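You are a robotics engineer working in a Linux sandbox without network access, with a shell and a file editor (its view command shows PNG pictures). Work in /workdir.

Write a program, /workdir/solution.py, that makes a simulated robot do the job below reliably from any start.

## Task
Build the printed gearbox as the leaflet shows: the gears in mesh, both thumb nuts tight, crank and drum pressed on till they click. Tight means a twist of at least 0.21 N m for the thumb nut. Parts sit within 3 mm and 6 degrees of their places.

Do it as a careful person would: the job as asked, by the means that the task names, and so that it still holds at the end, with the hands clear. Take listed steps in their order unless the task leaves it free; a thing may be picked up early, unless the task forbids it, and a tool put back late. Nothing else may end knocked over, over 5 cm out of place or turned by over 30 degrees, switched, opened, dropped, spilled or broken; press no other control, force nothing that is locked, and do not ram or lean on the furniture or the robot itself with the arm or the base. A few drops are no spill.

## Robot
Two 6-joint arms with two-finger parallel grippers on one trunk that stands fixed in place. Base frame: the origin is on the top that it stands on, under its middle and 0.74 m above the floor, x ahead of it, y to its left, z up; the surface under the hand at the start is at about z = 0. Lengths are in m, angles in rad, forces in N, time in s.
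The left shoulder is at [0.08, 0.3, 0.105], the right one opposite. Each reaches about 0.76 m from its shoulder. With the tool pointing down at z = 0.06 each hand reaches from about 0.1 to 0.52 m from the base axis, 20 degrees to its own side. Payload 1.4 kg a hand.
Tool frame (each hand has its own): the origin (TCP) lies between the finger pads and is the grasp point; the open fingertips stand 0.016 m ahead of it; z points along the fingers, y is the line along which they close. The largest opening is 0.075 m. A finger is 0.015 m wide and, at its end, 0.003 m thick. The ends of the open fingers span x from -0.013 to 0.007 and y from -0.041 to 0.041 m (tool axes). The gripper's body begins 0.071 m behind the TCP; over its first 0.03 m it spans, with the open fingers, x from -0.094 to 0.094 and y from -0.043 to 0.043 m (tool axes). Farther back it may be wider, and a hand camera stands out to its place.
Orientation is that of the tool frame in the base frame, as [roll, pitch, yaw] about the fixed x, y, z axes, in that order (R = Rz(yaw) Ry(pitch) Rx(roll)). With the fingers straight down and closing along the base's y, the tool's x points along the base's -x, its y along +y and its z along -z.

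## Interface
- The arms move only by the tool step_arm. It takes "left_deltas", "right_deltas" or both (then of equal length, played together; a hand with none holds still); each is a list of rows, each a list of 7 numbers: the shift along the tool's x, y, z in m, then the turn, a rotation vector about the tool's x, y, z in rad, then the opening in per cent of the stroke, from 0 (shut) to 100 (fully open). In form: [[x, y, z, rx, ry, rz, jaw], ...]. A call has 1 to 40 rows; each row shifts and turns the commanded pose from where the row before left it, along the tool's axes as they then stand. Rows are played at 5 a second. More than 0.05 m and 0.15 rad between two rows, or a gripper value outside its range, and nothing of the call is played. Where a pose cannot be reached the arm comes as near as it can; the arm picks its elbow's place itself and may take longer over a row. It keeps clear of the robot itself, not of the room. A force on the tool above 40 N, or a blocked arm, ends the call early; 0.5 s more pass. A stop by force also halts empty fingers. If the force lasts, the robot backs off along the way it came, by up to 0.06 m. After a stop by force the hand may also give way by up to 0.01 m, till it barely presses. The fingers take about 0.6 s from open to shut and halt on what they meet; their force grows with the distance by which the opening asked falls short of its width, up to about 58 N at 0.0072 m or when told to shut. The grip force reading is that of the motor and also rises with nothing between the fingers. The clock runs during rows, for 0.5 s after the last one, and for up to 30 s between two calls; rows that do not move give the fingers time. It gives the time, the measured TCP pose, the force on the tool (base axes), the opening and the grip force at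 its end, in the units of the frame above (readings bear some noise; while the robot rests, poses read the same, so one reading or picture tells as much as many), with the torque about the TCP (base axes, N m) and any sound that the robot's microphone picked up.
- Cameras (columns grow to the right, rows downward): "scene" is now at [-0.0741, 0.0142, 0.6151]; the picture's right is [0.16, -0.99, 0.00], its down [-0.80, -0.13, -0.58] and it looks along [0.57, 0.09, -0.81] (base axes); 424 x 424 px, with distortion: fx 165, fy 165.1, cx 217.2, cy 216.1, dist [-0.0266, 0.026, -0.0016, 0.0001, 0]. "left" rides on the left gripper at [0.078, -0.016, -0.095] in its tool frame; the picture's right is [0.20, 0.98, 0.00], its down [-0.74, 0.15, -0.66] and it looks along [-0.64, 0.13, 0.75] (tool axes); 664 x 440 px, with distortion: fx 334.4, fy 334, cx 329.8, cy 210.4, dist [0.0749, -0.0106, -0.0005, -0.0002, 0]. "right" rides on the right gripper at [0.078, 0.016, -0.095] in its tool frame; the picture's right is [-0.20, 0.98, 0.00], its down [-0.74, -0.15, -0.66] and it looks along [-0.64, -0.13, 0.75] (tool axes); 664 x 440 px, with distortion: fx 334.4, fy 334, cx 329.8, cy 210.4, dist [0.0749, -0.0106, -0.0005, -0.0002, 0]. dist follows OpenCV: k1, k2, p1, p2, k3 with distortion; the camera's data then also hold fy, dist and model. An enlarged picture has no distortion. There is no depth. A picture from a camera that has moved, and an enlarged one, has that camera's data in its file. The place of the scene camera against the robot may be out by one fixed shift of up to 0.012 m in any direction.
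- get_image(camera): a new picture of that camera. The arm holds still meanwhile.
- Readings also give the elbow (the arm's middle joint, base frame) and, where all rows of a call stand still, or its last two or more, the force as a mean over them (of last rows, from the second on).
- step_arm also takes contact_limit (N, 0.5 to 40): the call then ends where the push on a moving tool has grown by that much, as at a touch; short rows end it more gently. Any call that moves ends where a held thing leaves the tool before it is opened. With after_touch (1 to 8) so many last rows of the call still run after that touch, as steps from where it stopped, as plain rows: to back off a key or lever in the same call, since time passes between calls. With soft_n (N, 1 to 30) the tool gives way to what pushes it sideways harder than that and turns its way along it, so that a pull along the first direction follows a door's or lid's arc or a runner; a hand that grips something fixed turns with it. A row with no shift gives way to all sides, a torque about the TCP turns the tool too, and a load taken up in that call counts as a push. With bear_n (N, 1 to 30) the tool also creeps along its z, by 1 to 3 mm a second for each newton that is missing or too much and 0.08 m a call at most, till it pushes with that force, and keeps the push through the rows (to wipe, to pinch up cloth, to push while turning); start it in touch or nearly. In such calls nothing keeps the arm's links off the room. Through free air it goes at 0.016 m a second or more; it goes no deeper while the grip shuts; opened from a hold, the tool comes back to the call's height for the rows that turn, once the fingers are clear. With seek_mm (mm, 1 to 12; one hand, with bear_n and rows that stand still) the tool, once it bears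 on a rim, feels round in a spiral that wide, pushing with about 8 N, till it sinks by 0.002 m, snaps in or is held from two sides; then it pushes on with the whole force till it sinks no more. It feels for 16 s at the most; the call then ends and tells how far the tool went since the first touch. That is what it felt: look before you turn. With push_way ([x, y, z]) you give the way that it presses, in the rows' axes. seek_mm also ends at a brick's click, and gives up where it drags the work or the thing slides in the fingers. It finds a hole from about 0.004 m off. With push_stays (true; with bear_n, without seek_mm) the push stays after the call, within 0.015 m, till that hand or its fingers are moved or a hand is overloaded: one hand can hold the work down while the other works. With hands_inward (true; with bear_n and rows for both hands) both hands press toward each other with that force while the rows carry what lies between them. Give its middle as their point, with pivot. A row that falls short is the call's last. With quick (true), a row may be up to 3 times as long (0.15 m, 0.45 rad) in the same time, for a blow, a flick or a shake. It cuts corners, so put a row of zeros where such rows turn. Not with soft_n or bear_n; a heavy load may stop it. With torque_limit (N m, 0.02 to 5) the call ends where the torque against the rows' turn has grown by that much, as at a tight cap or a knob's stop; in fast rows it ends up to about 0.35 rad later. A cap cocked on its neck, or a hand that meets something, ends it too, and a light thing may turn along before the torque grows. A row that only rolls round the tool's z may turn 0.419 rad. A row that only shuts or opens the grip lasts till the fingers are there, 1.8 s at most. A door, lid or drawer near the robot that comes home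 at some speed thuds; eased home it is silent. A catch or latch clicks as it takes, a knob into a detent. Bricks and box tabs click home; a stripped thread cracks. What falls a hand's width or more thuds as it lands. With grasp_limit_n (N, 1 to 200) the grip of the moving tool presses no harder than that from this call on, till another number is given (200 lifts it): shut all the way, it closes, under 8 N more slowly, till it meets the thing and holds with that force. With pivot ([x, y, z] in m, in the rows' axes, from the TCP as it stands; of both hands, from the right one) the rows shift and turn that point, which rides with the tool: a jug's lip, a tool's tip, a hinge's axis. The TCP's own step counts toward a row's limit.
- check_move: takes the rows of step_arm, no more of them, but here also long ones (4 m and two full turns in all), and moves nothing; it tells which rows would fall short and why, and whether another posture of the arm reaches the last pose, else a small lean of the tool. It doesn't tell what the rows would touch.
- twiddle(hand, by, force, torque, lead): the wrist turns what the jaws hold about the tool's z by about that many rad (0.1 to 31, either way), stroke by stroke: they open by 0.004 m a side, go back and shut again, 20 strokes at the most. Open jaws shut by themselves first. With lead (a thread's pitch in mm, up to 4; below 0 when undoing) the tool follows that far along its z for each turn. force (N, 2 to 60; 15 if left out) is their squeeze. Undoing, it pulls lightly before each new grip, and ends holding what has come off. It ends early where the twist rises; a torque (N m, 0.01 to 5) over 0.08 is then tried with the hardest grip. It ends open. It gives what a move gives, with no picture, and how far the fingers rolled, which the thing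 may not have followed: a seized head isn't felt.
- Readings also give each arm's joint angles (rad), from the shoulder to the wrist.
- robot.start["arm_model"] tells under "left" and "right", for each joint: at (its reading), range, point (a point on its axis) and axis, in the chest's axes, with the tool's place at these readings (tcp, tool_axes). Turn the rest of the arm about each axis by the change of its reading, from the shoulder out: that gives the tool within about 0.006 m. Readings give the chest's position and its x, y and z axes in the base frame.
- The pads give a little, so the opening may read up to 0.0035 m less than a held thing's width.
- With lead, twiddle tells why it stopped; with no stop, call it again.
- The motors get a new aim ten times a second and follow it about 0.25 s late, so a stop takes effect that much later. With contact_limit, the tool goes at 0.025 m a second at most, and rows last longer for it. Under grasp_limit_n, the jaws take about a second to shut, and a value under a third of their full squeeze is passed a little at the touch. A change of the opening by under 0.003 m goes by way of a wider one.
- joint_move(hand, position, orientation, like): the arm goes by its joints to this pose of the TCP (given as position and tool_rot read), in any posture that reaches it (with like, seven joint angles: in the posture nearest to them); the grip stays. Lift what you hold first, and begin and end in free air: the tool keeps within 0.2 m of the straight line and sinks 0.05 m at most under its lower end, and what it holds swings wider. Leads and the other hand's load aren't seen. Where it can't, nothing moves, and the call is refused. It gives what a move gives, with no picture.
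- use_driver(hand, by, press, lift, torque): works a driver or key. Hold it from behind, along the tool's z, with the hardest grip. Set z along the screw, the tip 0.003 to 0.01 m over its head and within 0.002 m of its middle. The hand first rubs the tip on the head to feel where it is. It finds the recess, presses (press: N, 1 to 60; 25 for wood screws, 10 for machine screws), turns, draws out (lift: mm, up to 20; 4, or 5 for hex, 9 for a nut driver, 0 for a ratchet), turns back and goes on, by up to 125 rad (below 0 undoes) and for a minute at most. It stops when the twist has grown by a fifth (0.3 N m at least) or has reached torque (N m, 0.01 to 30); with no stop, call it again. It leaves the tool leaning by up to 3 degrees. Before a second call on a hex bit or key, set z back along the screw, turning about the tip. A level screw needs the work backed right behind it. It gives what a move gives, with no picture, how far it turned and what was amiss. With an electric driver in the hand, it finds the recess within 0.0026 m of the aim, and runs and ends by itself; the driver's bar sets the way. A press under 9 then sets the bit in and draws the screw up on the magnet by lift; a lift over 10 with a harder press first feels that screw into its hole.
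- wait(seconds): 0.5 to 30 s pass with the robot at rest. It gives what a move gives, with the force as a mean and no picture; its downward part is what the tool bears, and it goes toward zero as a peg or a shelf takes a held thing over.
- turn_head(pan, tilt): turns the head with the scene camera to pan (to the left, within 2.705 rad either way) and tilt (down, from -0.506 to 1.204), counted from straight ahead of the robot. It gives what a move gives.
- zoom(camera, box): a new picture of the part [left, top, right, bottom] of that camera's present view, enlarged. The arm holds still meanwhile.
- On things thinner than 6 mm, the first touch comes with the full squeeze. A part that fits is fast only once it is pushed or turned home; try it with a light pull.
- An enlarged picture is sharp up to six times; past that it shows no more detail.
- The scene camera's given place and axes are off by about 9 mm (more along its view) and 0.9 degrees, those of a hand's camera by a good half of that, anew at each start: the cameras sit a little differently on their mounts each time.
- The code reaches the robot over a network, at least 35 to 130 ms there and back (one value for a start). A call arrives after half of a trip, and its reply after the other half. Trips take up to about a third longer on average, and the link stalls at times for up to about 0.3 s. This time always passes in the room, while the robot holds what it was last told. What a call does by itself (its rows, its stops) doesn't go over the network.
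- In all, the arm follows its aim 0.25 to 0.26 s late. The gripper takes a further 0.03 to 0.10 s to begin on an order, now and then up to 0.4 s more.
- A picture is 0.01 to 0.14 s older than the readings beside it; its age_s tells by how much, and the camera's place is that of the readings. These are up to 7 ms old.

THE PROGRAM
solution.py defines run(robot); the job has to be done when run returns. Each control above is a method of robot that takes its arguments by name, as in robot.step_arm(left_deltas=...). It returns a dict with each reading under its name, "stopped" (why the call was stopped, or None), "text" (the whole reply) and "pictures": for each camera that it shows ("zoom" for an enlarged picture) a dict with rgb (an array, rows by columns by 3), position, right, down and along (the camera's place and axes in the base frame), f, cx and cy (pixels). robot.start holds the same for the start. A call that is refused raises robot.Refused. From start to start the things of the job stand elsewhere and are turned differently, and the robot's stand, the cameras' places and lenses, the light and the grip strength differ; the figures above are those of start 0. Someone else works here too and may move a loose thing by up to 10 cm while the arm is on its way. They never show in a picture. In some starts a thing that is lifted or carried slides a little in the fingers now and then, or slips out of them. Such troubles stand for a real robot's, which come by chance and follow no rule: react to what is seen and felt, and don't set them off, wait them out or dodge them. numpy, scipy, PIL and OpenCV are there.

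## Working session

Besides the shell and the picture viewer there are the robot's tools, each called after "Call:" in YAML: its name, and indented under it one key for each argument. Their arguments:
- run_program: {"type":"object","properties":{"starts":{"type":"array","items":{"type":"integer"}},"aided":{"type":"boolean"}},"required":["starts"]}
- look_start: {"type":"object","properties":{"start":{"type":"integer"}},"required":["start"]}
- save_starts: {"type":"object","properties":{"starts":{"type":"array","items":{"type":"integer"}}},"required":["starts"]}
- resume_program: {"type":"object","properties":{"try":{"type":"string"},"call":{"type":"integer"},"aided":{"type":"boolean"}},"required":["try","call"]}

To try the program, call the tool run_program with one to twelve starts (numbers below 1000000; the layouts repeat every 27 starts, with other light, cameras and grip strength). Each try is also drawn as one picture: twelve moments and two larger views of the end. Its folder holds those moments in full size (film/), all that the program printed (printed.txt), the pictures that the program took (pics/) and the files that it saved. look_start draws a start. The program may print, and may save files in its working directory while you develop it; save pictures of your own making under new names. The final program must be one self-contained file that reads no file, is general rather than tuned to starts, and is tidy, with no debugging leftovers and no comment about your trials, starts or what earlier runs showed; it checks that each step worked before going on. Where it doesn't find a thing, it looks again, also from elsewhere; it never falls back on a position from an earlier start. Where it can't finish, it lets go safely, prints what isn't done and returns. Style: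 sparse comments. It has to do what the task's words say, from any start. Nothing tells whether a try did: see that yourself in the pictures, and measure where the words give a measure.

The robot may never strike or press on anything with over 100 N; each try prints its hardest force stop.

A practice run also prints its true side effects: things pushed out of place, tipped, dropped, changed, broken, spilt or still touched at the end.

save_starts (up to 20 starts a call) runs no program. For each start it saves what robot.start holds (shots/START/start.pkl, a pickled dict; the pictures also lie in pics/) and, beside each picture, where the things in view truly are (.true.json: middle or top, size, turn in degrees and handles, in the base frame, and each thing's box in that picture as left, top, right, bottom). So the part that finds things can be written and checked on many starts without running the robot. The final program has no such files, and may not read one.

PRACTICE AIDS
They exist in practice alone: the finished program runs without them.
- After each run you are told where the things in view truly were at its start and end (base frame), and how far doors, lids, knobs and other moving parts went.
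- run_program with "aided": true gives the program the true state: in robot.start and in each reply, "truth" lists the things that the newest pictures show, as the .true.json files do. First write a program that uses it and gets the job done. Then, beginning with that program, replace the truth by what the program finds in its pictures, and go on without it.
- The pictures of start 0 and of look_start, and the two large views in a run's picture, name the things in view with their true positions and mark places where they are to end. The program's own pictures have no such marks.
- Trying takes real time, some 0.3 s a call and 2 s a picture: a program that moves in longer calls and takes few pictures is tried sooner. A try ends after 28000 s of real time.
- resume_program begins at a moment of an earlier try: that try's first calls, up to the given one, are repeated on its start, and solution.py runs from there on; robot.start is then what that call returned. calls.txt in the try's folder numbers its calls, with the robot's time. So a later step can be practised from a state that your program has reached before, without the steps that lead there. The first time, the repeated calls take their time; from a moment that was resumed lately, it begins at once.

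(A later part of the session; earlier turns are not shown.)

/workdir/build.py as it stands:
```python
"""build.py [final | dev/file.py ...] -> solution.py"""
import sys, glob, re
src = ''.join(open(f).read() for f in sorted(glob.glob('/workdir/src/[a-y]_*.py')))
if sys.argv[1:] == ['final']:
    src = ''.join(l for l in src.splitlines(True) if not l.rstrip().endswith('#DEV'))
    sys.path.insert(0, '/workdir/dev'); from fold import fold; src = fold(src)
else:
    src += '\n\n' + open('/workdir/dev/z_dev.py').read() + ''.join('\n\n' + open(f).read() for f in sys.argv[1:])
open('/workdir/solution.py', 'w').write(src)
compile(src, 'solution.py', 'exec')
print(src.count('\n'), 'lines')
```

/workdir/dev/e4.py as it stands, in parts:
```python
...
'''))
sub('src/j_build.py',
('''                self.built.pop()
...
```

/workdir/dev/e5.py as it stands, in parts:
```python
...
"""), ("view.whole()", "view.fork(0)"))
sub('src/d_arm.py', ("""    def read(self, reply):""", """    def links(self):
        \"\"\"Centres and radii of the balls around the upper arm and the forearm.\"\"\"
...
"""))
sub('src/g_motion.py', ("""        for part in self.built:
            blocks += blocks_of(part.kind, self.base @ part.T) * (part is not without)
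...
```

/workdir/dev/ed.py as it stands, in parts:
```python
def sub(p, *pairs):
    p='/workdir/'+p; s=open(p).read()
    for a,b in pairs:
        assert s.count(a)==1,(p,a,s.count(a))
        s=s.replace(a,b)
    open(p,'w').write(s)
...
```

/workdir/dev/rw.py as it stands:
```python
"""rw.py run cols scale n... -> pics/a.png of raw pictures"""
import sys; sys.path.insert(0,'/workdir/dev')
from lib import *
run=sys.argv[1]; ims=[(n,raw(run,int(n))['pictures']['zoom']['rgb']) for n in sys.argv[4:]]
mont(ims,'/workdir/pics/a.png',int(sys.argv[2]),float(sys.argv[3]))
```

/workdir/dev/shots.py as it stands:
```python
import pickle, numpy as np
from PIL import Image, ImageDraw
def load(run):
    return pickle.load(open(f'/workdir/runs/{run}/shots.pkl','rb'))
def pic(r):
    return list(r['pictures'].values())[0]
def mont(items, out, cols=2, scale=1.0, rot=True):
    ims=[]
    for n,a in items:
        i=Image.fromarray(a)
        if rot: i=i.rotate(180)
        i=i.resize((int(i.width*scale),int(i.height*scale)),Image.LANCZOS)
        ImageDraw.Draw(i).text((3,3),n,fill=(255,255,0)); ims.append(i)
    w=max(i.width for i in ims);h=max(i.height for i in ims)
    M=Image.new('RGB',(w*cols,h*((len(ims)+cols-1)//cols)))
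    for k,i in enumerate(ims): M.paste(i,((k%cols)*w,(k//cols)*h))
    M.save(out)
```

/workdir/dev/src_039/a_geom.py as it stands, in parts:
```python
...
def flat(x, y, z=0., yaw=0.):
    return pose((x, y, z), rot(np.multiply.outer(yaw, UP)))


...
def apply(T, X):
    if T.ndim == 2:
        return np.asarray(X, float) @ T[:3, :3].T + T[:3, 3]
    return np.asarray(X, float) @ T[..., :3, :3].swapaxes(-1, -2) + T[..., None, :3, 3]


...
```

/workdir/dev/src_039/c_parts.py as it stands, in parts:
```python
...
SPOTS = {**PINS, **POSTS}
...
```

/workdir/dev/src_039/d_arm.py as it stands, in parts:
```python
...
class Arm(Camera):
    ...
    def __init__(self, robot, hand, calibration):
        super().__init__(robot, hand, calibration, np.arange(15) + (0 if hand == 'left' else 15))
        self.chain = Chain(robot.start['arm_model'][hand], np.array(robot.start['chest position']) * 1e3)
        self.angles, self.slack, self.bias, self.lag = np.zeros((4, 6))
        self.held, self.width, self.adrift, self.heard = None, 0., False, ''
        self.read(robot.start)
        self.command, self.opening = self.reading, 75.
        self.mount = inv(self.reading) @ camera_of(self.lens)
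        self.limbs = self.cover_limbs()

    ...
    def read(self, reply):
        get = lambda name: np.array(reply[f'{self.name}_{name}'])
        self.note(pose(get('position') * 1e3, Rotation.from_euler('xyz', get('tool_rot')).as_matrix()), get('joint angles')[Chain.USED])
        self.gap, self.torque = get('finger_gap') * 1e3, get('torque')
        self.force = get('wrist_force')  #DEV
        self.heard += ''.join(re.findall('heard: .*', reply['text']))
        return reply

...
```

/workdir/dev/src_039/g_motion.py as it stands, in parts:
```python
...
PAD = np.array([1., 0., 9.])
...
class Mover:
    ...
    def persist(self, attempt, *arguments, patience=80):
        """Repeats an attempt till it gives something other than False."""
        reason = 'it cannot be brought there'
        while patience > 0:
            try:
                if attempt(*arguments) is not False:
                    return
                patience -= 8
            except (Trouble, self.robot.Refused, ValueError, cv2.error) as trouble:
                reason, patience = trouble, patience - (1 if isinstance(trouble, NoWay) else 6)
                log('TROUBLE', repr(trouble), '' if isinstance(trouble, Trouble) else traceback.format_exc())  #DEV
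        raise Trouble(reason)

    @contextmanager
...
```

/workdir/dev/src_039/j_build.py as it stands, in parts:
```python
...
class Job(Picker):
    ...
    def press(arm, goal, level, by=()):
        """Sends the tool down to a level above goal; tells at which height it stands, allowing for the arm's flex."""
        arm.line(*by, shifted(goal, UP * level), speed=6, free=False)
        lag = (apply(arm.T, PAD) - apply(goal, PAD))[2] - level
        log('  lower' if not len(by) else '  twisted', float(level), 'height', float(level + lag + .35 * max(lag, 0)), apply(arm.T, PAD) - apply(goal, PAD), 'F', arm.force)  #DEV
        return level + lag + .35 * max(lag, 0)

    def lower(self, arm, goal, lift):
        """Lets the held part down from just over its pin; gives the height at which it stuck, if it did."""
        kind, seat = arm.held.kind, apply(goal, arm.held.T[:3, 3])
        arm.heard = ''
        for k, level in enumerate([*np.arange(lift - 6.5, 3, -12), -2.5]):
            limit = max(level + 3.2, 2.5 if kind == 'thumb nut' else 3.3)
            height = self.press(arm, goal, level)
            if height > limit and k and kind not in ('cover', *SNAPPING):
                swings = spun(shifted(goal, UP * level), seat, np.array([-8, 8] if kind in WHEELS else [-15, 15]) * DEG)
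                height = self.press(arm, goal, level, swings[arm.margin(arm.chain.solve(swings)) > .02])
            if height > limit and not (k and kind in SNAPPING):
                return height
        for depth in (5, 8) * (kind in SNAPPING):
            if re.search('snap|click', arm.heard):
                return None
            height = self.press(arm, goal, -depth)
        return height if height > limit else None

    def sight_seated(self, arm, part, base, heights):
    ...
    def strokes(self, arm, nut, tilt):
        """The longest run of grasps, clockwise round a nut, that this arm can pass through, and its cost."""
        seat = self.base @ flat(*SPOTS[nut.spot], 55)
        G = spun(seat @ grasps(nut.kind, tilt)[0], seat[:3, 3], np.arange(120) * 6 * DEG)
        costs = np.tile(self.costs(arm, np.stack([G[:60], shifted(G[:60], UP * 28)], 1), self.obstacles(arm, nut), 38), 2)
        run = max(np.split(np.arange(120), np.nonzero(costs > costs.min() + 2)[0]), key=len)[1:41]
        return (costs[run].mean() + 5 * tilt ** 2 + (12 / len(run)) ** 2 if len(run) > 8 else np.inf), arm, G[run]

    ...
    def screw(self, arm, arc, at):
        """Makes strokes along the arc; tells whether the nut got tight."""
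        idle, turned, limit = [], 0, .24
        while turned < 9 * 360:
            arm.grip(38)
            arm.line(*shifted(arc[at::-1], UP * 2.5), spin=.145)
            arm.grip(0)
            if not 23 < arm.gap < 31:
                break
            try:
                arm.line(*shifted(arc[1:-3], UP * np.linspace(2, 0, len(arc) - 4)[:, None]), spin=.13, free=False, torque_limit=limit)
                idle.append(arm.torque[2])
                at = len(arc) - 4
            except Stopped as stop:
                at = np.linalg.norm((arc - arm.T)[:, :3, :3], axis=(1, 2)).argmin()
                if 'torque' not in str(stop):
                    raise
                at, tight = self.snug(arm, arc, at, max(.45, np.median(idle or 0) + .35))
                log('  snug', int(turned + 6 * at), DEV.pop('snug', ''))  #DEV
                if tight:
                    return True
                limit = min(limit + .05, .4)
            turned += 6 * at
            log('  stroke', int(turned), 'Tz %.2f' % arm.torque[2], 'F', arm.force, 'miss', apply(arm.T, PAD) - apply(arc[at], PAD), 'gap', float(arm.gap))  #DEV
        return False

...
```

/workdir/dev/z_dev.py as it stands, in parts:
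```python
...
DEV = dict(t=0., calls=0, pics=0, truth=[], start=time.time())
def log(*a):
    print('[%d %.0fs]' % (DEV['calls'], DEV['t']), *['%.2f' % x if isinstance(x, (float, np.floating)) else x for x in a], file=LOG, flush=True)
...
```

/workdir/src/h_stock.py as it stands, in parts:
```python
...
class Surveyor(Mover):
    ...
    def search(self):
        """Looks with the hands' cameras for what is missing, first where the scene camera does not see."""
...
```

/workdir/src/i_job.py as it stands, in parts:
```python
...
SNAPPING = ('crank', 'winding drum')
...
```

View /workdir/pics/a.png

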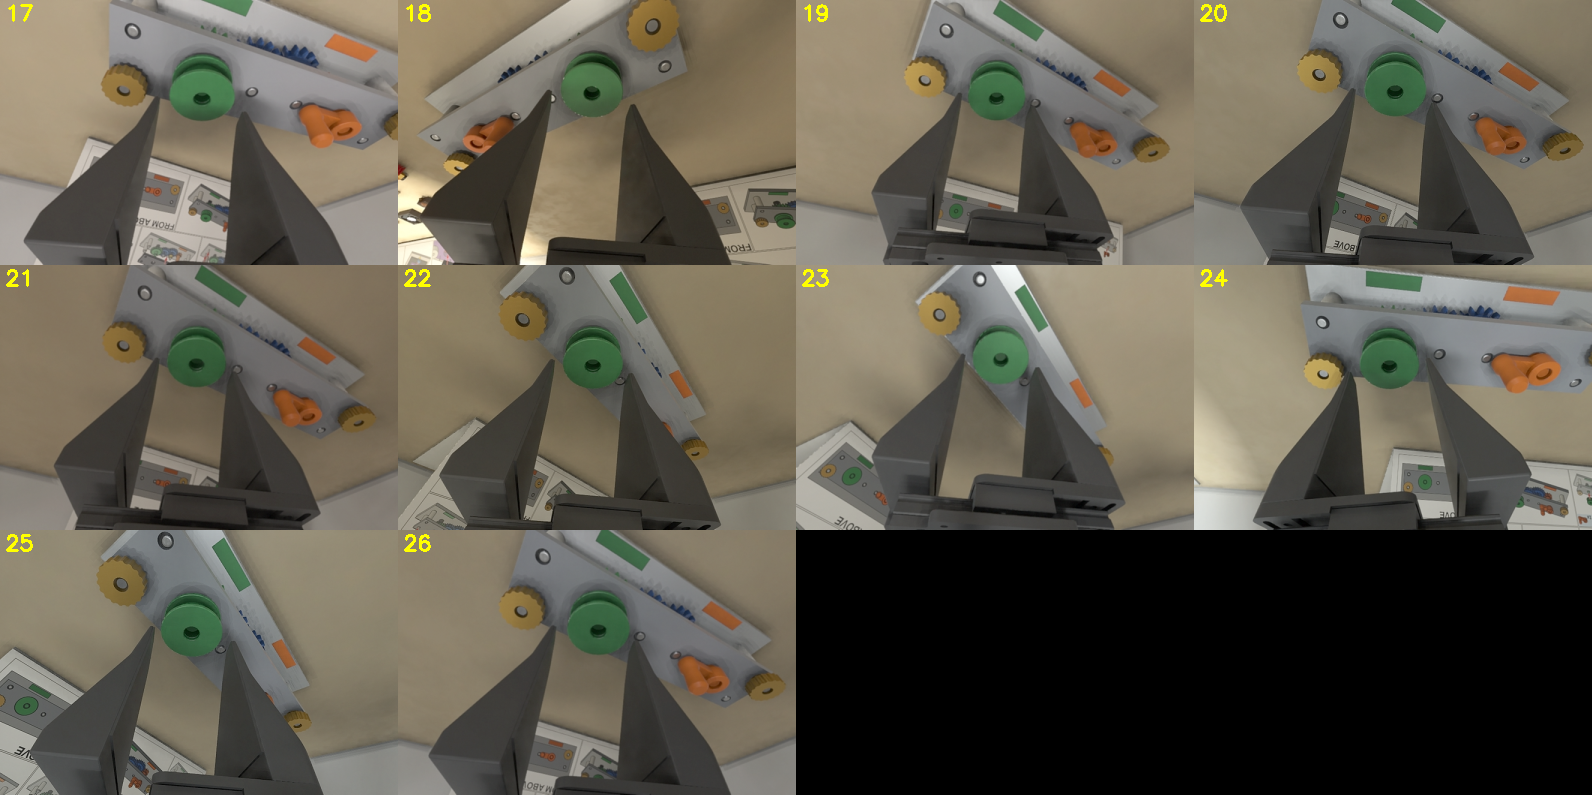

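```bash
cd /workdir/dev && cat > /tmp/e.py <<'EOF'
from ed import *
sub('src/j_build.py', ("seat = self.base @ flat(*SPOTS[nut.spot], 55)", "seat = self.base @ flat(*SPOTS[nut.spot], 53.5)"),
("                if tight:\n                    return True\n", "                if tight:\n                    print(f'The thumb nut is tight at {arm.torque[2]:.2f} N m.')\n                    return True\n"),
("""        for depth in (5, 8) * (kind in SNAPPING):
            if re.search('snap|click', arm.heard):
                return None
            height = self.press(arm, goal, -depth)
        return height if height > limit else None
""", """        if kind in SNAPPING:
            for depth in (5, 8):
                if not arm.clicked:
                    height = self.press(arm, goal, -depth)
            print(f'The {kind} has clicked.' if arm.clicked else f'No click was heard from the {kind}.')
        return None if height <= limit or kind in SNAPPING and arm.clicked else height
"""), ("        arm.heard = ''\n", "        arm.clicked = False\n"),
("            if not 23 < arm.gap < 31:\n                break\n", "            if not 23 < arm.gap < 31:\n                log('  nut missed', float(arm.gap), apply(arm.T, PAD) - apply(arc[0], PAD))  #DEV\n                break\n"))
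sub('src/d_arm.py', ("self.held, self.width, self.adrift, self.heard = None, 0., False, ''", "self.held, self.width, self.adrift, self.clicked = None, 0., False, False"),
("        self.heard += ''.join(re.findall('heard: .*', reply['text']))\n", "        self.clicked |= bool(re.search('heard: .*(snap|click)', reply['text']))\n"))
sub('src/g_motion.py', ("(1 if isinstance(trouble, NoWay) else 6)\n", "(1 if isinstance(trouble, NoWay) else 6)\n                if not isinstance(trouble, NoWay):\n                    print(f'Setback: {trouble}.')\n"))
EOF
PYTHONPATH=. python3 /tmp/e.py; cd ..; grep -n "heard" src/*.py dev/x19.py; python3 build.py
```

```text
src/d_arm.py:165:        self.clicked |= bool(re.search('heard: .*(snap|click)', reply['text']))
src/j_build.py:106:            print(f'The {kind} has clicked.' if arm.clicked else f'No click was heard from the {kind}.')
2247 lines
```

Call:
run_program:
  starts: [44,45,46,47,48,49,50,51,52,53]
  aided: true

```text
start 44: the program ran to its end; ended at 1074 s after 648 calls; force stops 0; side effects: none; picture: runs/040_start44/film.png
truly, at the start (base frame, m): gearbox base middle [0.333, 0.082, 0.033], turned -77.0 degrees; pillar middle [0.221, -0.034, 0.017], turned -51.0 degrees; pillar middle [0.189, -0.094, 0.017], turned 14.0 degrees; pillar middle [0.311, -0.204, 0.017], turned 101.0 degrees; pillar middle [0.224, -0.188, 0.017], turned 123.0 degrees; short spacer middle [0.321, -0.154, 0.006], turned -93.0 degrees; short spacer middle [0.151, 0.035, 0.006], turned -155.0 degrees; long spacer middle [0.123, -0.165, 0.011], turned -51.0 degrees; double gear middle [0.163, 0.137, 0.011], turned -171.0 degrees; double gear middle [0.169, 0.224, 0.011], turned 140.0 degrees; input pinion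 middle [0.205, 0.357, 0.028], turned -63.0 degrees; output gear middle [0.31, 0.273, 0.017], turned 55.0 degrees; gearbox cover middle [0.528, -0.152, 0.004], turned 24.0 degrees; thumb nut middle [0.369, -0.159, 0.007], turned 13.0 degrees; thumb nut middle [0.268, -0.116, 0.007], turned 113.0 degrees; crank middle [0.472, 0.304, 0.015], turned 63.0 degrees
truly, at the end (base frame, m): gearbox base middle [0.333, 0.082, 0.033], turned -77.0 degrees; pillar middle [0.293, 0.18, 0.029], turned 51.0 degrees; pillar middle [0.34, -0.025, 0.029], turned 160.0 degrees; double gear middle [0.329, 0.1, 0.023], turned -143.0 degrees; double gear middle [0.337, 0.063, 0.034], turned 82.0 degrees; input pinion middle [0.32, 0.137, 0.04], turned -53.0 degrees; output gear middle [0.346, 0.026, 0.051], turned 78.0 degrees; gearbox cover middle [0.333, 0.081, 0.05], turned 103.0 degrees; thumb nut middle [0.373, -0.017, 0.061], turned 23.0 degrees; thumb nut middle [0.293, 0.18, 0.061], turned 126.0 degrees; crank middle [0.323, 0.125, 0.073], turned -77.0 degrees; winding drum middle [0.346, 0.026, 0.067], turned -128.0 degrees; new hot end middle [0.305, -0.33, 0.007], turned -90.0 degrees; burnt hot end middle [0.435, -0.365, 0.007], turned -90.0 degrees; print head stand middle [0.315, -0.475, 0.026], turned -90.0 degrees
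The thumb nut is tight at 0.55 N m.
The thumb nut is tight at 0.47 N m.
The crank has clicked.
The winding drum has clicked.
The gearbox is built.

start 45: the program ran to its end; ended at 1166 s after 667 calls; force stops 0; side effects: none; picture: runs/040_start45/film.png
truly, at the start (base frame, m): gearbox base middle [0.282, -0.03, 0.033], turned 96.0 degrees; pillar middle [0.567, -0.147, 0.017], turned -31.0 degrees; pillar middle [0.228, -0.267, 0.017], turned -148.0 degrees; pillar middle [0.263, -0.207, 0.017], turned 86.0 degrees; pillar middle [0.423, -0.271, 0.017], turned -19.0 degrees; short spacer middle [0.386, -0.205, 0.006], turned 174.0 degrees; short spacer middle [0.353, -0.259, 0.006], turned -50.0 degrees; long spacer middle [0.493, -0.193, 0.011], turned 56.0 degrees; double gear middle [0.188, 0.199, 0.011], turned 5.0 degrees; double gear middle [0.385, 0.245, 0.011], turned -60.0 degrees; input pinion middle [0.483, 0.278, 0.028], turned 111.0 degrees; output gear middle [0.255, 0.303, 0.017], turned -95.0 degrees; gearbox cover middle [0.446, 0.021, 0.004], turned 97.0 degrees; thumb nut middle [0.13, 0.077, 0.007], turned -99.0 degrees; thumb nut middle [0.491, -0.14, 0.007], turned 40.0 degrees; crank middle [0.171, -0.006, 0.015], turned -126.0 degrees
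truly, at the end (base frame, m): gearbox base middle [0.282, -0.03, 0.033], turned 96.0 degrees; pillar middle [0.255, 0.072, 0.029], turned -28.0 degrees; pillar middle [0.277, -0.137, 0.029], turned 13.0 degrees; double gear middle [0.284, -0.049, 0.023], turned 0.0 degrees; double gear middle [0.28, -0.011, 0.034], turned -126.0 degrees; input pinion middle [0.288, -0.087, 0.04], turned 108.0 degrees; output gear middle [0.276, 0.027, 0.051], turned -153.0 degrees; gearbox cover middle [0.282, -0.03, 0.05], turned 96.0 degrees; thumb nut middle [0.31, -0.133, 0.061], turned -124.0 degrees; thumb nut middle [0.254, 0.072, 0.061], turned 34.0 degrees; crank middle [0.287, -0.075, 0.073], turned 96.0 degrees; winding drum middle [0.276, 0.027, 0.067], turned -144.0 degrees; new hot end middle [0.305, -0.33, 0.007], turned -90.0 degrees; print head stand middle [0.315, -0.475, 0.026], turned -90.0 degrees; burnt hot end middle [0.435, -0.365, 0.007], turned -90.0 degrees
Setback: the short spacer is not where it was.
The thumb nut is tight at 0.47 N m.
The thumb nut is tight at 0.52 N m.
The crank has clicked.
The winding drum has clicked.
The gearbox is built.

start 46: the program ran to its end; ended at 1080 s after 633 calls; force stops 0; side effects: none; picture: runs/040_start46/film.png
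truly, at the start (base frame, m): gearbox base middle [0.327, 0.226, 0.033], turned -94.0 degrees; pillar middle [0.105, 0.021, 0.017], turned 159.0 degrees; pillar middle [0.484, 0.057, 0.017], turned -116.0 degrees; pillar middle [0.229, 0.103, 0.017], turned 93.0 degrees; pillar middle [0.263, -0.062, 0.017], turned -24.0 degrees; short spacer middle [0.063, 0.081, 0.006], turned -35.0 degrees; long spacer middle [0.504, 0.15, 0.011], turned -99.0 degrees; double gear middle [0.113, 0.489, 0.011], turned -177.0 degrees; double gear middle [0.195, 0.227, 0.011], turned 144.0 degrees; input pinion middle [0.4, 0.392, 0.028], turned 67.0 degrees; output gear middle [0.305, 0.435, 0.017], turned -32.0 degrees; gearbox cover middle [0.447, 0.216, 0.004], turned -90.0 degrees; thumb nut middle [0.537, 0.042, 0.007], turned -160.0 degrees; thumb nut middle [0.317, -0.003, 0.007], turned -132.0 degrees; crank middle [0.471, 0.597, 0.015], turned 35.0 degrees; winding drum middle [0.372, 0.557, 0.009], turned -126.0 degrees
truly, at the end (base frame, m): gearbox base middle [0.327, 0.226, 0.033], turned -94.0 degrees; pillar middle [0.337, 0.12, 0.029], turned -45.0 degrees; pillar middle [0.303, 0.122, 0.029], turned 122.0 degrees; pillar middle [0.317, 0.332, 0.029], turned 4.0 degrees; long spacer middle [0.323, 0.169, 0.023], turned -35.0 degrees; double gear middle [0.326, 0.207, 0.034], turned 101.0 degrees; double gear middle [0.328, 0.245, 0.023], turned 20.0 degrees; input pinion middle [0.331, 0.283, 0.04], turned 2.0 degrees; output gear middle [0.323, 0.169, 0.051], turned -11.0 degrees; gearbox cover middle [0.328, 0.226, 0.05], turned -94.0 degrees; thumb nut middle [0.337, 0.12, 0.061], turned -123.0 degrees; thumb nut middle [0.318, 0.332, 0.061], turned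 -160.0 degrees; crank middle [0.33, 0.271, 0.073], turned -94.0 degrees; winding drum middle [0.323, 0.169, 0.067], turned -76.0 degrees; print head stand middle [0.315, -0.275, 0.026], turned -90.0 degrees; clamp nut middle [0.445, -0.32, 0.007], turned -90.0 degrees
The thumb nut is tight at 0.62 N m.
The thumb nut is tight at 0.46 N m.
The crank has clicked.
The winding drum has clicked.
The gearbox is built.

start 47: the program ran to its end; ended at 1115 s after 642 calls; force stops 0; side effects: none; picture: runs/040_start47/film.png
truly, at the start (base frame, m): gearbox base middle [0.323, 0.22, 0.033], turned -83.0 degrees; pillar middle [0.411, 0.044, 0.017], turned 177.0 degrees; pillar middle [0.222, 0.232, 0.017], turned -12.0 degrees; pillar middle [0.235, 0.189, 0.017], turned 71.0 degrees; pillar middle [0.382, -0.024, 0.017], turned 46.0 degrees; short spacer middle [0.568, 0.135, 0.006], turned -116.0 degrees; long spacer middle [0.494, 0.209, 0.011], turned 11.0 degrees; double gear middle [0.202, 0.083, 0.011], turned -62.0 degrees; input pinion middle [0.375, 0.413, 0.028], turned 121.0 degrees; output gear middle [0.415, 0.513, 0.017], turned 120.0 degrees; gearbox cover middle [0.431, 0.216, 0.004], turned -90.0 degrees; thumb nut middle [0.496, 0.274, 0.007], turned 134.0 degrees; thumb nut middle [0.087, -0.027, 0.007], turned 37.0 degrees; winding drum middle [0.189, 0.305, 0.009], turned 81.0 degrees; clamp nut middle [0.445, -0.32, 0.007], turned -90.0 degrees; cooling fan middle [0.445, -0.25, 0.005], turned -90.0 degrees
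truly, at the end (base frame, m): gearbox base middle [0.323, 0.219, 0.033], turned -83.0 degrees; pillar middle [0.292, 0.321, 0.029], turned -153.0 degrees; pillar middle [0.319, 0.113, 0.029], turned 94.0 degrees; short spacer middle [0.32, 0.238, 0.04], turned -34.0 degrees; long spacer middle [0.33, 0.163, 0.023], turned -64.0 degrees; double gear middle [0.325, 0.2, 0.034], turned -65.0 degrees; double gear middle [0.32, 0.238, 0.023], turned 133.0 degrees; input pinion middle [0.315, 0.276, 0.04], turned 61.0 degrees; output gear middle [0.33, 0.163, 0.051], turned 160.0 degrees; gearbox cover middle [0.323, 0.22, 0.05], turned -83.0 degrees; thumb nut middle [0.353, 0.117, 0.061], turned -112.0 degrees; thumb nut middle [0.293, 0.321, 0.061], turned 58.0 degrees; crank middle [0.317, 0.264, 0.073], turned -83.0 degrees; winding drum middle [0.33, 0.163, 0.067], turned 166.0 degrees; print head stand middle [0.315, -0.275, 0.026], turned -90.0 degrees; clamp nut middle [0.445, -0.32, 0.007], turned -90.0 degrees
The thumb nut is tight at 0.54 N m.
The thumb nut is tight at 0.48 N m.
The crank has clicked.
The winding drum has clicked.
The gearbox is built.

start 48: the program ran to its end; ended at 1130 s after 654 calls; force stops 0; side effects: none; picture: runs/040_start48/film.png
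truly, at the start (base frame, m): gearbox base middle [0.268, 0.056, 0.033], turned -91.0 degrees; pillar middle [0.169, -0.045, 0.017], turned -115.0 degrees; pillar middle [0.266, -0.206, 0.017], turned 67.0 degrees; pillar middle [0.556, -0.131, 0.017], turned 33.0 degrees; pillar middle [0.49, -0.099, 0.017], turned 23.0 degrees; short spacer middle [0.172, 0.088, 0.006], turned 122.0 degrees; long spacer middle [0.21, -0.209, 0.011], turned -66.0 degrees; double gear middle [0.286, 0.31, 0.011], turned -107.0 degrees; double gear middle [0.127, 0.176, 0.011], turned 118.0 degrees; input pinion middle [0.244, 0.237, 0.028], turned -55.0 degrees; output gear middle [0.2, 0.326, 0.017], turned -69.0 degrees; gearbox cover middle [0.39, 0.137, 0.004], turned -84.0 degrees; thumb nut middle [0.195, -0.257, 0.007], turned 48.0 degrees; thumb nut middle [0.149, 0.02, 0.007], turned 136.0 degrees; crank middle [0.315, 0.382, 0.015], turned -14.0 degrees; winding drum middle [0.36, 0.302, 0.009], turned -9.0 degrees
truly, at the end (base frame, m): gearbox base middle [0.268, 0.057, 0.033], turned -91.0 degrees; pillar middle [0.253, 0.162, 0.029], turned -66.0 degrees; pillar middle [0.249, -0.048, 0.029], turned -100.0 degrees; double gear middle [0.268, 0.076, 0.023], turned 155.0 degrees; double gear middle [0.267, 0.038, 0.034], turned 74.0 degrees; input pinion middle [0.269, 0.114, 0.04], turned -80.0 degrees; output gear middle [0.267, 0.0, 0.051], turned -11.0 degrees; gearbox cover middle [0.268, 0.057, 0.05], turned -91.0 degrees; thumb nut middle [0.283, -0.049, 0.061], turned 113.0 degrees; thumb nut middle [0.252, 0.162, 0.061], turned 169.0 degrees; crank middle [0.269, 0.102, 0.073], turned -91.0 degrees; winding drum middle [0.267, 0.0, 0.067], turned 8.0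 degrees; new hot end middle [0.255, -0.33, 0.007], turned -90.0 degrees; burnt hot end middle [0.385, -0.365, 0.007], turned -90.0 degrees; print head stand middle [0.265, -0.475, 0.026], turned -90.0 degrees; cooling fan middle [0.395, -0.45, 0.005], turned -90.0 degrees
The thumb nut is tight at 0.49 N m.
The thumb nut is tight at 0.49 N m.
The crank has clicked.
The winding drum has clicked.
The gearbox is built.

start 49: the program ran to its end; ended at 999 s after 578 calls; force stops 0; side effects: none; picture: runs/040_start49/film.png
truly, at the start (base frame, m): gearbox base middle [0.277, 0.009, 0.033], turned -90.0 degrees; pillar middle [0.451, -0.034, 0.017], turned 46.0 degrees; pillar middle [0.374, -0.263, 0.017], turned -149.0 degrees; pillar middle [0.354, -0.196, 0.017], turned 175.0 degrees; pillar middle [0.201, 0.108, 0.017], turned 153.0 degrees; long spacer middle [0.289, -0.274, 0.011], turned -51.0 degrees; double gear middle [0.114, 0.084, 0.011], turned -135.0 degrees; double gear middle [0.244, 0.342, 0.011], turned -42.0 degrees; input pinion middle [0.214, 0.264, 0.028], turned -38.0 degrees; output gear middle [0.378, 0.272, 0.017], turned -13.0 degrees; gearbox cover middle [0.374, 0.032, 0.004], turned -86.0 degrees; thumb nut middle [0.183, -0.018, 0.007], turned 103.0 degrees; thumb nut middle [0.065, -0.076, 0.007], turned -180.0 degrees; crank middle [0.237, 0.21, 0.015], turned 166.0 degrees; winding drum middle [0.339, 0.362, 0.009], turned -53.0 degrees; burnt hot end middle [0.385, -0.365, 0.007], turned -90.0 degrees
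truly, at the end (base frame, m): gearbox base middle [0.277, 0.009, 0.033], turned -90.0 degrees; pillar middle [0.26, -0.096, 0.029], turned -129.0 degrees; pillar middle [0.26, 0.115, 0.029], turned 76.0 degrees; double gear middle [0.277, 0.028, 0.023], turned -168.0 degrees; double gear middle [0.277, -0.01, 0.034], turned -141.0 degrees; input pinion middle [0.277, 0.066, 0.04], turned -6.0 degrees; output gear middle [0.277, -0.048, 0.051], turned 81.0 degrees; gearbox cover middle [0.277, 0.009, 0.05], turned -90.0 degrees; thumb nut middle [0.294, -0.096, 0.061], turned -29.0 degrees; thumb nut middle [0.26, 0.114, 0.061], turned -156.0 degrees; crank middle [0.277, 0.054, 0.073], turned -90.0 degrees; winding drum middle [0.277, -0.048, 0.067], turned 25.0 degrees; new hot end middle [0.255, -0.33, 0.007], turned -90.0 degrees; burnt hot end middle [0.385, -0.365, 0.007], turned -90.0 degrees; print head stand middle [0.265, -0.475, 0.026], turned -90.0 degrees; cooling fan middle [0.395, -0.45, 0.005], turned -90.0 degrees
The thumb nut is tight at 0.50 N m.
The thumb nut is tight at 0.57 N m.
The crank has clicked.
The winding drum has clicked.
The gearbox is built.

start 50: the program ran to its end; ended at 1100 s after 653 calls; force stops 0; side effects: none; picture: runs/040_start50/film.png
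truly, at the start (base frame, m): gearbox base middle [0.306, 0.003, 0.033], turned -81.0 degrees; pillar middle [0.366, -0.18, 0.017], turned -159.0 degrees; pillar middle [0.318, -0.201, 0.017], turned 99.0 degrees; pillar middle [0.494, 0.033, 0.017], turned -145.0 degrees; pillar middle [0.172, -0.185, 0.017], turned -130.0 degrees; short spacer middle [0.309, -0.251, 0.006], turned -159.0 degrees; short spacer middle [0.199, -0.023, 0.006], turned 178.0 degrees; long spacer middle [0.272, -0.157, 0.011], turned 150.0 degrees; double gear middle [0.232, 0.198, 0.011], turned 2.0 degrees; double gear middle [0.25, 0.306, 0.011], turned -10.0 degrees; input pinion middle [0.519, -0.095, 0.028], turned 152.0 degrees; output gear middle [0.425, 0.188, 0.017], turned -29.0 degrees; gearbox cover middle [0.422, 0.016, 0.004], turned -87.0 degrees; thumb nut middle [0.133, -0.005, 0.007], turned 82.0 degrees; thumb nut middle [0.39, -0.242, 0.007], turned 60.0 degrees; crank middle [0.379, 0.282, 0.015], turned -62.0 degrees
truly, at the end (base frame, m): gearbox base middle [0.306, 0.003, 0.033], turned -81.0 degrees; pillar middle [0.305, -0.103, 0.029], turned -96.0 degrees; pillar middle [0.273, 0.105, 0.029], turned -122.0 degrees; double gear middle [0.303, 0.023, 0.023], turned -75.0 degrees; double gear middle [0.309, -0.015, 0.034], turned -119.0 degrees; input pinion middle [0.297, 0.06, 0.04], turned 122.0 degrees; output gear middle [0.315, -0.053, 0.051], turned 29.0 degrees; gearbox cover middle [0.306, 0.004, 0.05], turned -81.0 degrees; thumb nut middle [0.273, 0.105, 0.061], turned 90.0 degrees; thumb nut middle [0.339, -0.098, 0.061], turned 94.0 degrees; crank middle [0.299, 0.048, 0.073], turned -81.0 degrees; winding drum middle [0.315, -0.053, 0.067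], turned 147.0 degrees; new hot end middle [0.305, -0.33, 0.007], turned -90.0 degrees; burnt hot end middle [0.435, -0.365, 0.007], turned -90.0 degrees; print head stand middle [0.315, -0.475, 0.026], turned -90.0 degrees; cooling fan middle [0.445, -0.45, 0.005], turned -90.0 degrees
Setback: the base is not where it was.
The thumb nut is tight at 0.47 N m.
The thumb nut is tight at 0.47 N m.
The crank has clicked.
The winding drum has clicked.
The gearbox is built.

start 51: the program ran to its end; ended at 1264 s after 722 calls; force stops 0; side effects: none; picture: runs/040_start51/film.png
truly, at the start (base frame, m): gearbox base middle [0.332, -0.018, 0.033], turned -86.0 degrees; pillar middle [0.394, -0.188, 0.017], turned 161.0 degrees; pillar middle [0.421, 0.208, 0.017], turned 44.0 degrees; pillar middle [0.586, -0.093, 0.017], turned -158.0 degrees; pillar middle [0.325, -0.241, 0.017], turned -44.0 degrees; short spacer middle [0.447, -0.253, 0.006], turned 103.0 degrees; short spacer middle [0.248, -0.112, 0.006], turned 33.0 degrees; long spacer middle [0.237, 0.033, 0.011], turned -81.0 degrees; double gear middle [0.284, 0.198, 0.011], turned -111.0 degrees; double gear middle [0.364, 0.32, 0.011], turned -36.0 degrees; input pinion middle [0.486, 0.248, 0.028], turned 5.0 degrees; output gear middle [0.111, 0.125, 0.017], turned 120.0 degrees; gearbox cover middle [0.43, 0.035, 0.004], turned -90.0 degrees; thumb nut middle [0.234, 0.116, 0.007], turned -158.0 degrees; thumb nut middle [0.391, -0.271, 0.007], turned 60.0 degrees; crank middle [0.278, 0.337, 0.015], turned 72.0 degrees
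truly, at the end (base frame, m): gearbox base middle [0.332, -0.018, 0.033], turned -86.0 degrees; pillar middle [0.322, -0.124, 0.029], turned -135.0 degrees; pillar middle [0.307, 0.085, 0.029], turned -7.0 degrees; double gear middle [0.331, 0.001, 0.023], turned 160.0 degrees; double gear middle [0.333, -0.037, 0.034], turned -103.0 degrees; input pinion middle [0.328, 0.039, 0.04], turned -38.0 degrees; output gear middle [0.336, -0.075, 0.051], turned 156.0 degrees; gearbox cover middle [0.331, -0.019, 0.05], turned -86.0 degrees; thumb nut middle [0.307, 0.085, 0.061], turned 171.0 degrees; thumb nut middle [0.357, -0.122, 0.061], turned 103.0 degrees; crank middle [0.329, 0.026, 0.073], turned -85.0 degrees; winding drum middle [0.336, -0.075, 0.067], turned 118.0 degrees; new hot end middle [0.305, -0.33, 0.007], turned -90.0 degrees; burnt hot end middle [0.435, -0.365, 0.007], turned -90.0 degrees; print head stand middle [0.315, -0.475, 0.026], turned -90.0 degrees
The thumb nut is tight at 0.46 N m.
Setback: the thumb nut does not go on.
The thumb nut is tight at 0.47 N m.
The crank has clicked.
The winding drum has clicked.
The gearbox is built.

start 52: the program ran to its end; ended at 1473 s after 936 calls; force stops 0; side effects: none; picture: runs/040_start52/film.png
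truly, at the start (base frame, m): gearbox base middle [0.32, 0.08, 0.033], turned -87.0 degrees; pillar middle [0.084, -0.12, 0.017], turned -18.0 degrees; pillar middle [0.377, -0.107, 0.017], turned 125.0 degrees; pillar middle [0.474, -0.206, 0.017], turned -28.0 degrees; pillar middle [0.288, -0.233, 0.017], turned 98.0 degrees; short spacer middle [0.107, -0.187, 0.006], turned 102.0 degrees; short spacer middle [0.329, -0.151, 0.006], turned -19.0 degrees; long spacer middle [0.174, -0.143, 0.011], turned 34.0 degrees; double gear middle [0.372, 0.323, 0.011], turned 78.0 degrees; double gear middle [0.1, 0.155, 0.011], turned 145.0 degrees; input pinion middle [0.443, -0.113, 0.028], turned -61.0 degrees; output gear middle [0.196, -0.046, 0.017], turned -172.0 degrees; gearbox cover middle [0.425, 0.05, 0.004], turned -89.0 degrees; thumb nut middle [0.588, -0.095, 0.007], turned -87.0 degrees; thumb nut middle [0.273, -0.142, 0.007], turned -160.0 degrees; crank middle [0.264, 0.349, 0.015], turned 61.0 degrees
truly, at the end (base frame, m): gearbox base middle [0.32, 0.08, 0.033], turned -86.0 degrees; pillar middle [0.296, 0.183, 0.029], turned -43.0 degrees; pillar middle [0.31, -0.026, 0.029], turned 171.0 degrees; double gear middle [0.319, 0.099, 0.023], turned -16.0 degrees; double gear middle [0.321, 0.061, 0.034], turned 98.0 degrees; input pinion middle [0.317, 0.137, 0.04], turned -155.0 degrees; output gear middle [0.324, 0.023, 0.051], turned -177.0 degrees; gearbox cover middle [0.32, 0.08, 0.05], turned -86.0 degrees; thumb nut middle [0.344, -0.024, 0.061], turned -134.0 degrees; thumb nut middle [0.296, 0.183, 0.061], turned -163.0 degrees; crank middle [0.317, 0.125, 0.073], turned -86.0 degrees; winding drum middle [0.324, 0.023, 0.067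], turned -107.0 degrees; new hot end middle [0.305, -0.33, 0.007], turned -90.0 degrees; burnt hot end middle [0.435, -0.365, 0.007], turned -90.0 degrees; print head stand middle [0.315, -0.475, 0.026], turned -90.0 degrees
Setback: the base is not to be seen.
Setback: the base is not to be seen.
Setback: the base is not to be seen.
Setback: the base is not to be seen.
Setback: the base is not to be seen.
Setback: the base is not to be seen.
Setback: the base is not to be seen.
Setback: the base is not to be seen.
Setback: the base is not to be seen.
Setback: the base is not to be seen.
Setback: the base is not to be seen.
Setback: the base is not to be seen.
Setback: the base is not to be seen.
Setback: the long spacer is not where it was.
Setback: the short spacer does not go on.
The thumb nut is tight at 0.53 N m.
The thumb nut is tight at 0.52 N m.
The crank has clicked.
The winding drum has clicked.
The gearbox is built.

start 53: the program ran to its end; ended at 1082 s after 643 calls; force stops 0; side effects: none; picture: runs/040_start53/film.png
truly, at the start (base frame, m): gearbox base middle [0.298, 0.065, 0.033], turned -89.0 degrees; pillar middle [0.209, 0.142, 0.017], turned 60.0 degrees; pillar middle [0.497, -0.17, 0.017], turned 32.0 degrees; pillar middle [0.233, -0.091, 0.017], turned 165.0 degrees; pillar middle [0.277, -0.155, 0.017], turned 153.0 degrees; short spacer middle [0.133, 0.143, 0.006], turned -94.0 degrees; short spacer middle [0.072, -0.084, 0.006], turned 156.0 degrees; long spacer middle [0.538, -0.103, 0.011], turned -8.0 degrees; double gear middle [0.18, 0.287, 0.011], turned 21.0 degrees; double gear middle [0.315, 0.351, 0.011], turned -64.0 degrees; input pinion middle [0.497, 0.103, 0.028], turned -7.0 degrees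; output gear middle [0.423, 0.191, 0.017], turned 54.0 degrees; gearbox cover middle [0.408, 0.012, 0.004], turned -85.0 degrees; thumb nut middle [0.296, -0.11, 0.007], turned 2.0 degrees; thumb nut middle [0.484, -0.043, 0.007], turned -138.0 degrees; crank middle [0.459, 0.298, 0.015], turned -72.0 degrees
truly, at the end (base frame, m): gearbox base middle [0.298, 0.065, 0.033], turned -89.0 degrees; pillar middle [0.279, 0.17, 0.029], turned -163.0 degrees; pillar middle [0.282, -0.041, 0.029], turned 177.0 degrees; double gear middle [0.298, 0.046, 0.034], turned -104.0 degrees; double gear middle [0.298, 0.084, 0.023], turned -131.0 degrees; input pinion middle [0.297, 0.122, 0.04], turned -42.0 degrees; output gear middle [0.298, 0.008, 0.051], turned 100.0 degrees; gearbox cover middle [0.297, 0.064, 0.05], turned -89.0 degrees; thumb nut middle [0.279, 0.17, 0.061], turned 15.0 degrees; thumb nut middle [0.316, -0.04, 0.061], turned -127.0 degrees; crank middle [0.297, 0.109, 0.073], turned -89.0 degrees; winding drum middle [0.298, 0.008, 0.067], turned 88.0 degrees; new hot end middle [0.305, -0.33, 0.007], turned -90.0 degrees; print head stand middle [0.315, -0.475, 0.026], turned -90.0 degrees; burnt hot end middle [0.435, -0.365, 0.007], turned -90.0 degrees
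The thumb nut is tight at 0.53 N m.
The thumb nut is tight at 0.62 N m.
The crank has clicked.
The winding drum has clicked.
The gearbox is built.
```

```bash
cd /workdir; grep -n "TROUBLE\|afar\|STEP long" runs/040_start52/log.txt | cut -c1-200 | sed -n '1,2p;12,22p'; cat dev/lib.py | head -50; python3 dev/rw.py 040_start52 2 .8 4 5
```

```text
1:[12 7s] TROUBLE Trouble('the base is not to be seen') 
4:[26 23s] TROUBLE Trouble('the base is not to be seen') 
34:[166 174s] TROUBLE Trouble('the base is not to be seen') 
37:[180 190s] TROUBLE Trouble('the base is not to be seen') 
40:[194 206s] base from afar (322.2 87.9 0.0 yaw -86.2 lean 0.0) truth [320.  80.  33.] yaw -87.0 tilt 0
70:[214 247s] STEP long spacer D right cost 1.31 tilt 8.00 (16, 8, 0.0) (181.4 -150.5 0.0 yaw 0.4 lean 0.0)  
75:[220 275s] TROUBLE Trouble('the long spacer is not where it was') 
84:[242 312s] STEP long spacer D right cost 1.45 tilt 8.00 (16, 8, 0.0) (235.7 -175.2 2.3 yaw -1.7 lean 0.0)  
204:[460 600s] TROUBLE Trouble('the short spacer does not go on') 
import os, glob
os.environ['OMP_NUM_THREADS']='1'; os.environ['OPENBLAS_NUM_THREADS']='1'
for _f in sorted(glob.glob('/workdir/src/[a-y]_*.py')): exec(compile(open(_f).read(), _f, 'exec'))
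from shots import load, pic, mont
import pickle, time, sys
np.set_printoptions(precision=2, suppress=True, linewidth=200)
RUNS=['007_start1','007_start6','007_start8','008_start3','008_start12','008_start13','008_start16']
def show(view, fits, scale=1, crop=None, gamma=.7):
    im = cv2.resize((255*(view.rgb/255.)**gamma).astype(np.uint8), None, fx=scale, fy=scale, interpolation=cv2.INTER_CUBIC)
    b = cv2.resize(view.blind, im.shape[1::-1]) > 0; im[b] = im[b] * .7 + np.array([50, 0, 0])
    allp=[]
    for f in fits:
        if not hasattr(f, 'X'): continue
        P = view.pixel(apply(f.T, f.X)); allp.append(P)
        for p, m, w, c in zip(P, f.miss, f.weight, f.colour):
            col = (255, 0, 0) if abs(m) > 1.2 or w < .2 else (0, 255, 255) if c >= 0 else (255, 255, 0)
            x, y = np.round((p + .5) * scale - .5).astype(int); im[max(y,0):y + 2, max(x,0):x + 2] = col
    if crop and allp:
        P = np.vstack(allp) * scale; c = (P.min(0) + P.max(0)) / 2
        im = cv2.getRectSubPix(im, (crop, crop), (float(int(c[0])), float(int(c[1]))))
    return im
def undist(p):
    if 'dist' not in p: return p
    K=np.array([[p['f'],0,p['cx']],[0,p['fy'],p['cy']],[0,0,1]]);K2=K.copy();K2[1,1]=p['f']
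    q={k:v for k,v in p.items() if k!='dist'}; q['rgb']=cv2.undistort(p['rgb'],K,np.array(p['dist'],float),None,K2); return q
def raw(run, n):
    r = pickle.load(open(f'/workdir/runs/{run}/raw/{n:03d}.pkl', 'rb')); p = r['pictures']; p['rgb'] = cv2.imdecode(p['rgb'], 1); r['pictures'] = {'zoom': p}; return r
def load_job(run, call=None):
    class R: start=pickle.load(open('/workdir/shots/0/start.pkl','rb'))
    class U(pickle.Unpickler):
        def persistent_load(s, k): return R if k == 'spy' else globals().get(k, Job)
    fs=sorted(glob.glob(f'/workdir/runs/{run}/keep/*_job.pkl')); ns=[int(f.split('/')[-1][:3]) for f in fs]
    k=max([i for i,n in enumerate(ns) if call is None or n<=call] or [0])
    return U(open(fs[k],'rb')).load()
def hand_view(job, run, n, name):
    p=raw(run,n)['pictures']['zoom']; arm=job.arms[name=='right']
    q=arm.chain.solve(camera_of(p)@inv(arm.mount)); arm.angles=q; arm.slack=0*q; v=View(p,np.float32(arm.table)); v.camera=arm.camera
    return arm,v
def log(*a): pass
def snap(*a): pass
def truth(*a): return ''
def pz(T): return '(%.1f %.1f %.1f yaw %.1f lean %.1f)' % (*T[:3, 3], yaw_of(T) / DEG, lean_of(T) / DEG)
DEV={}
```

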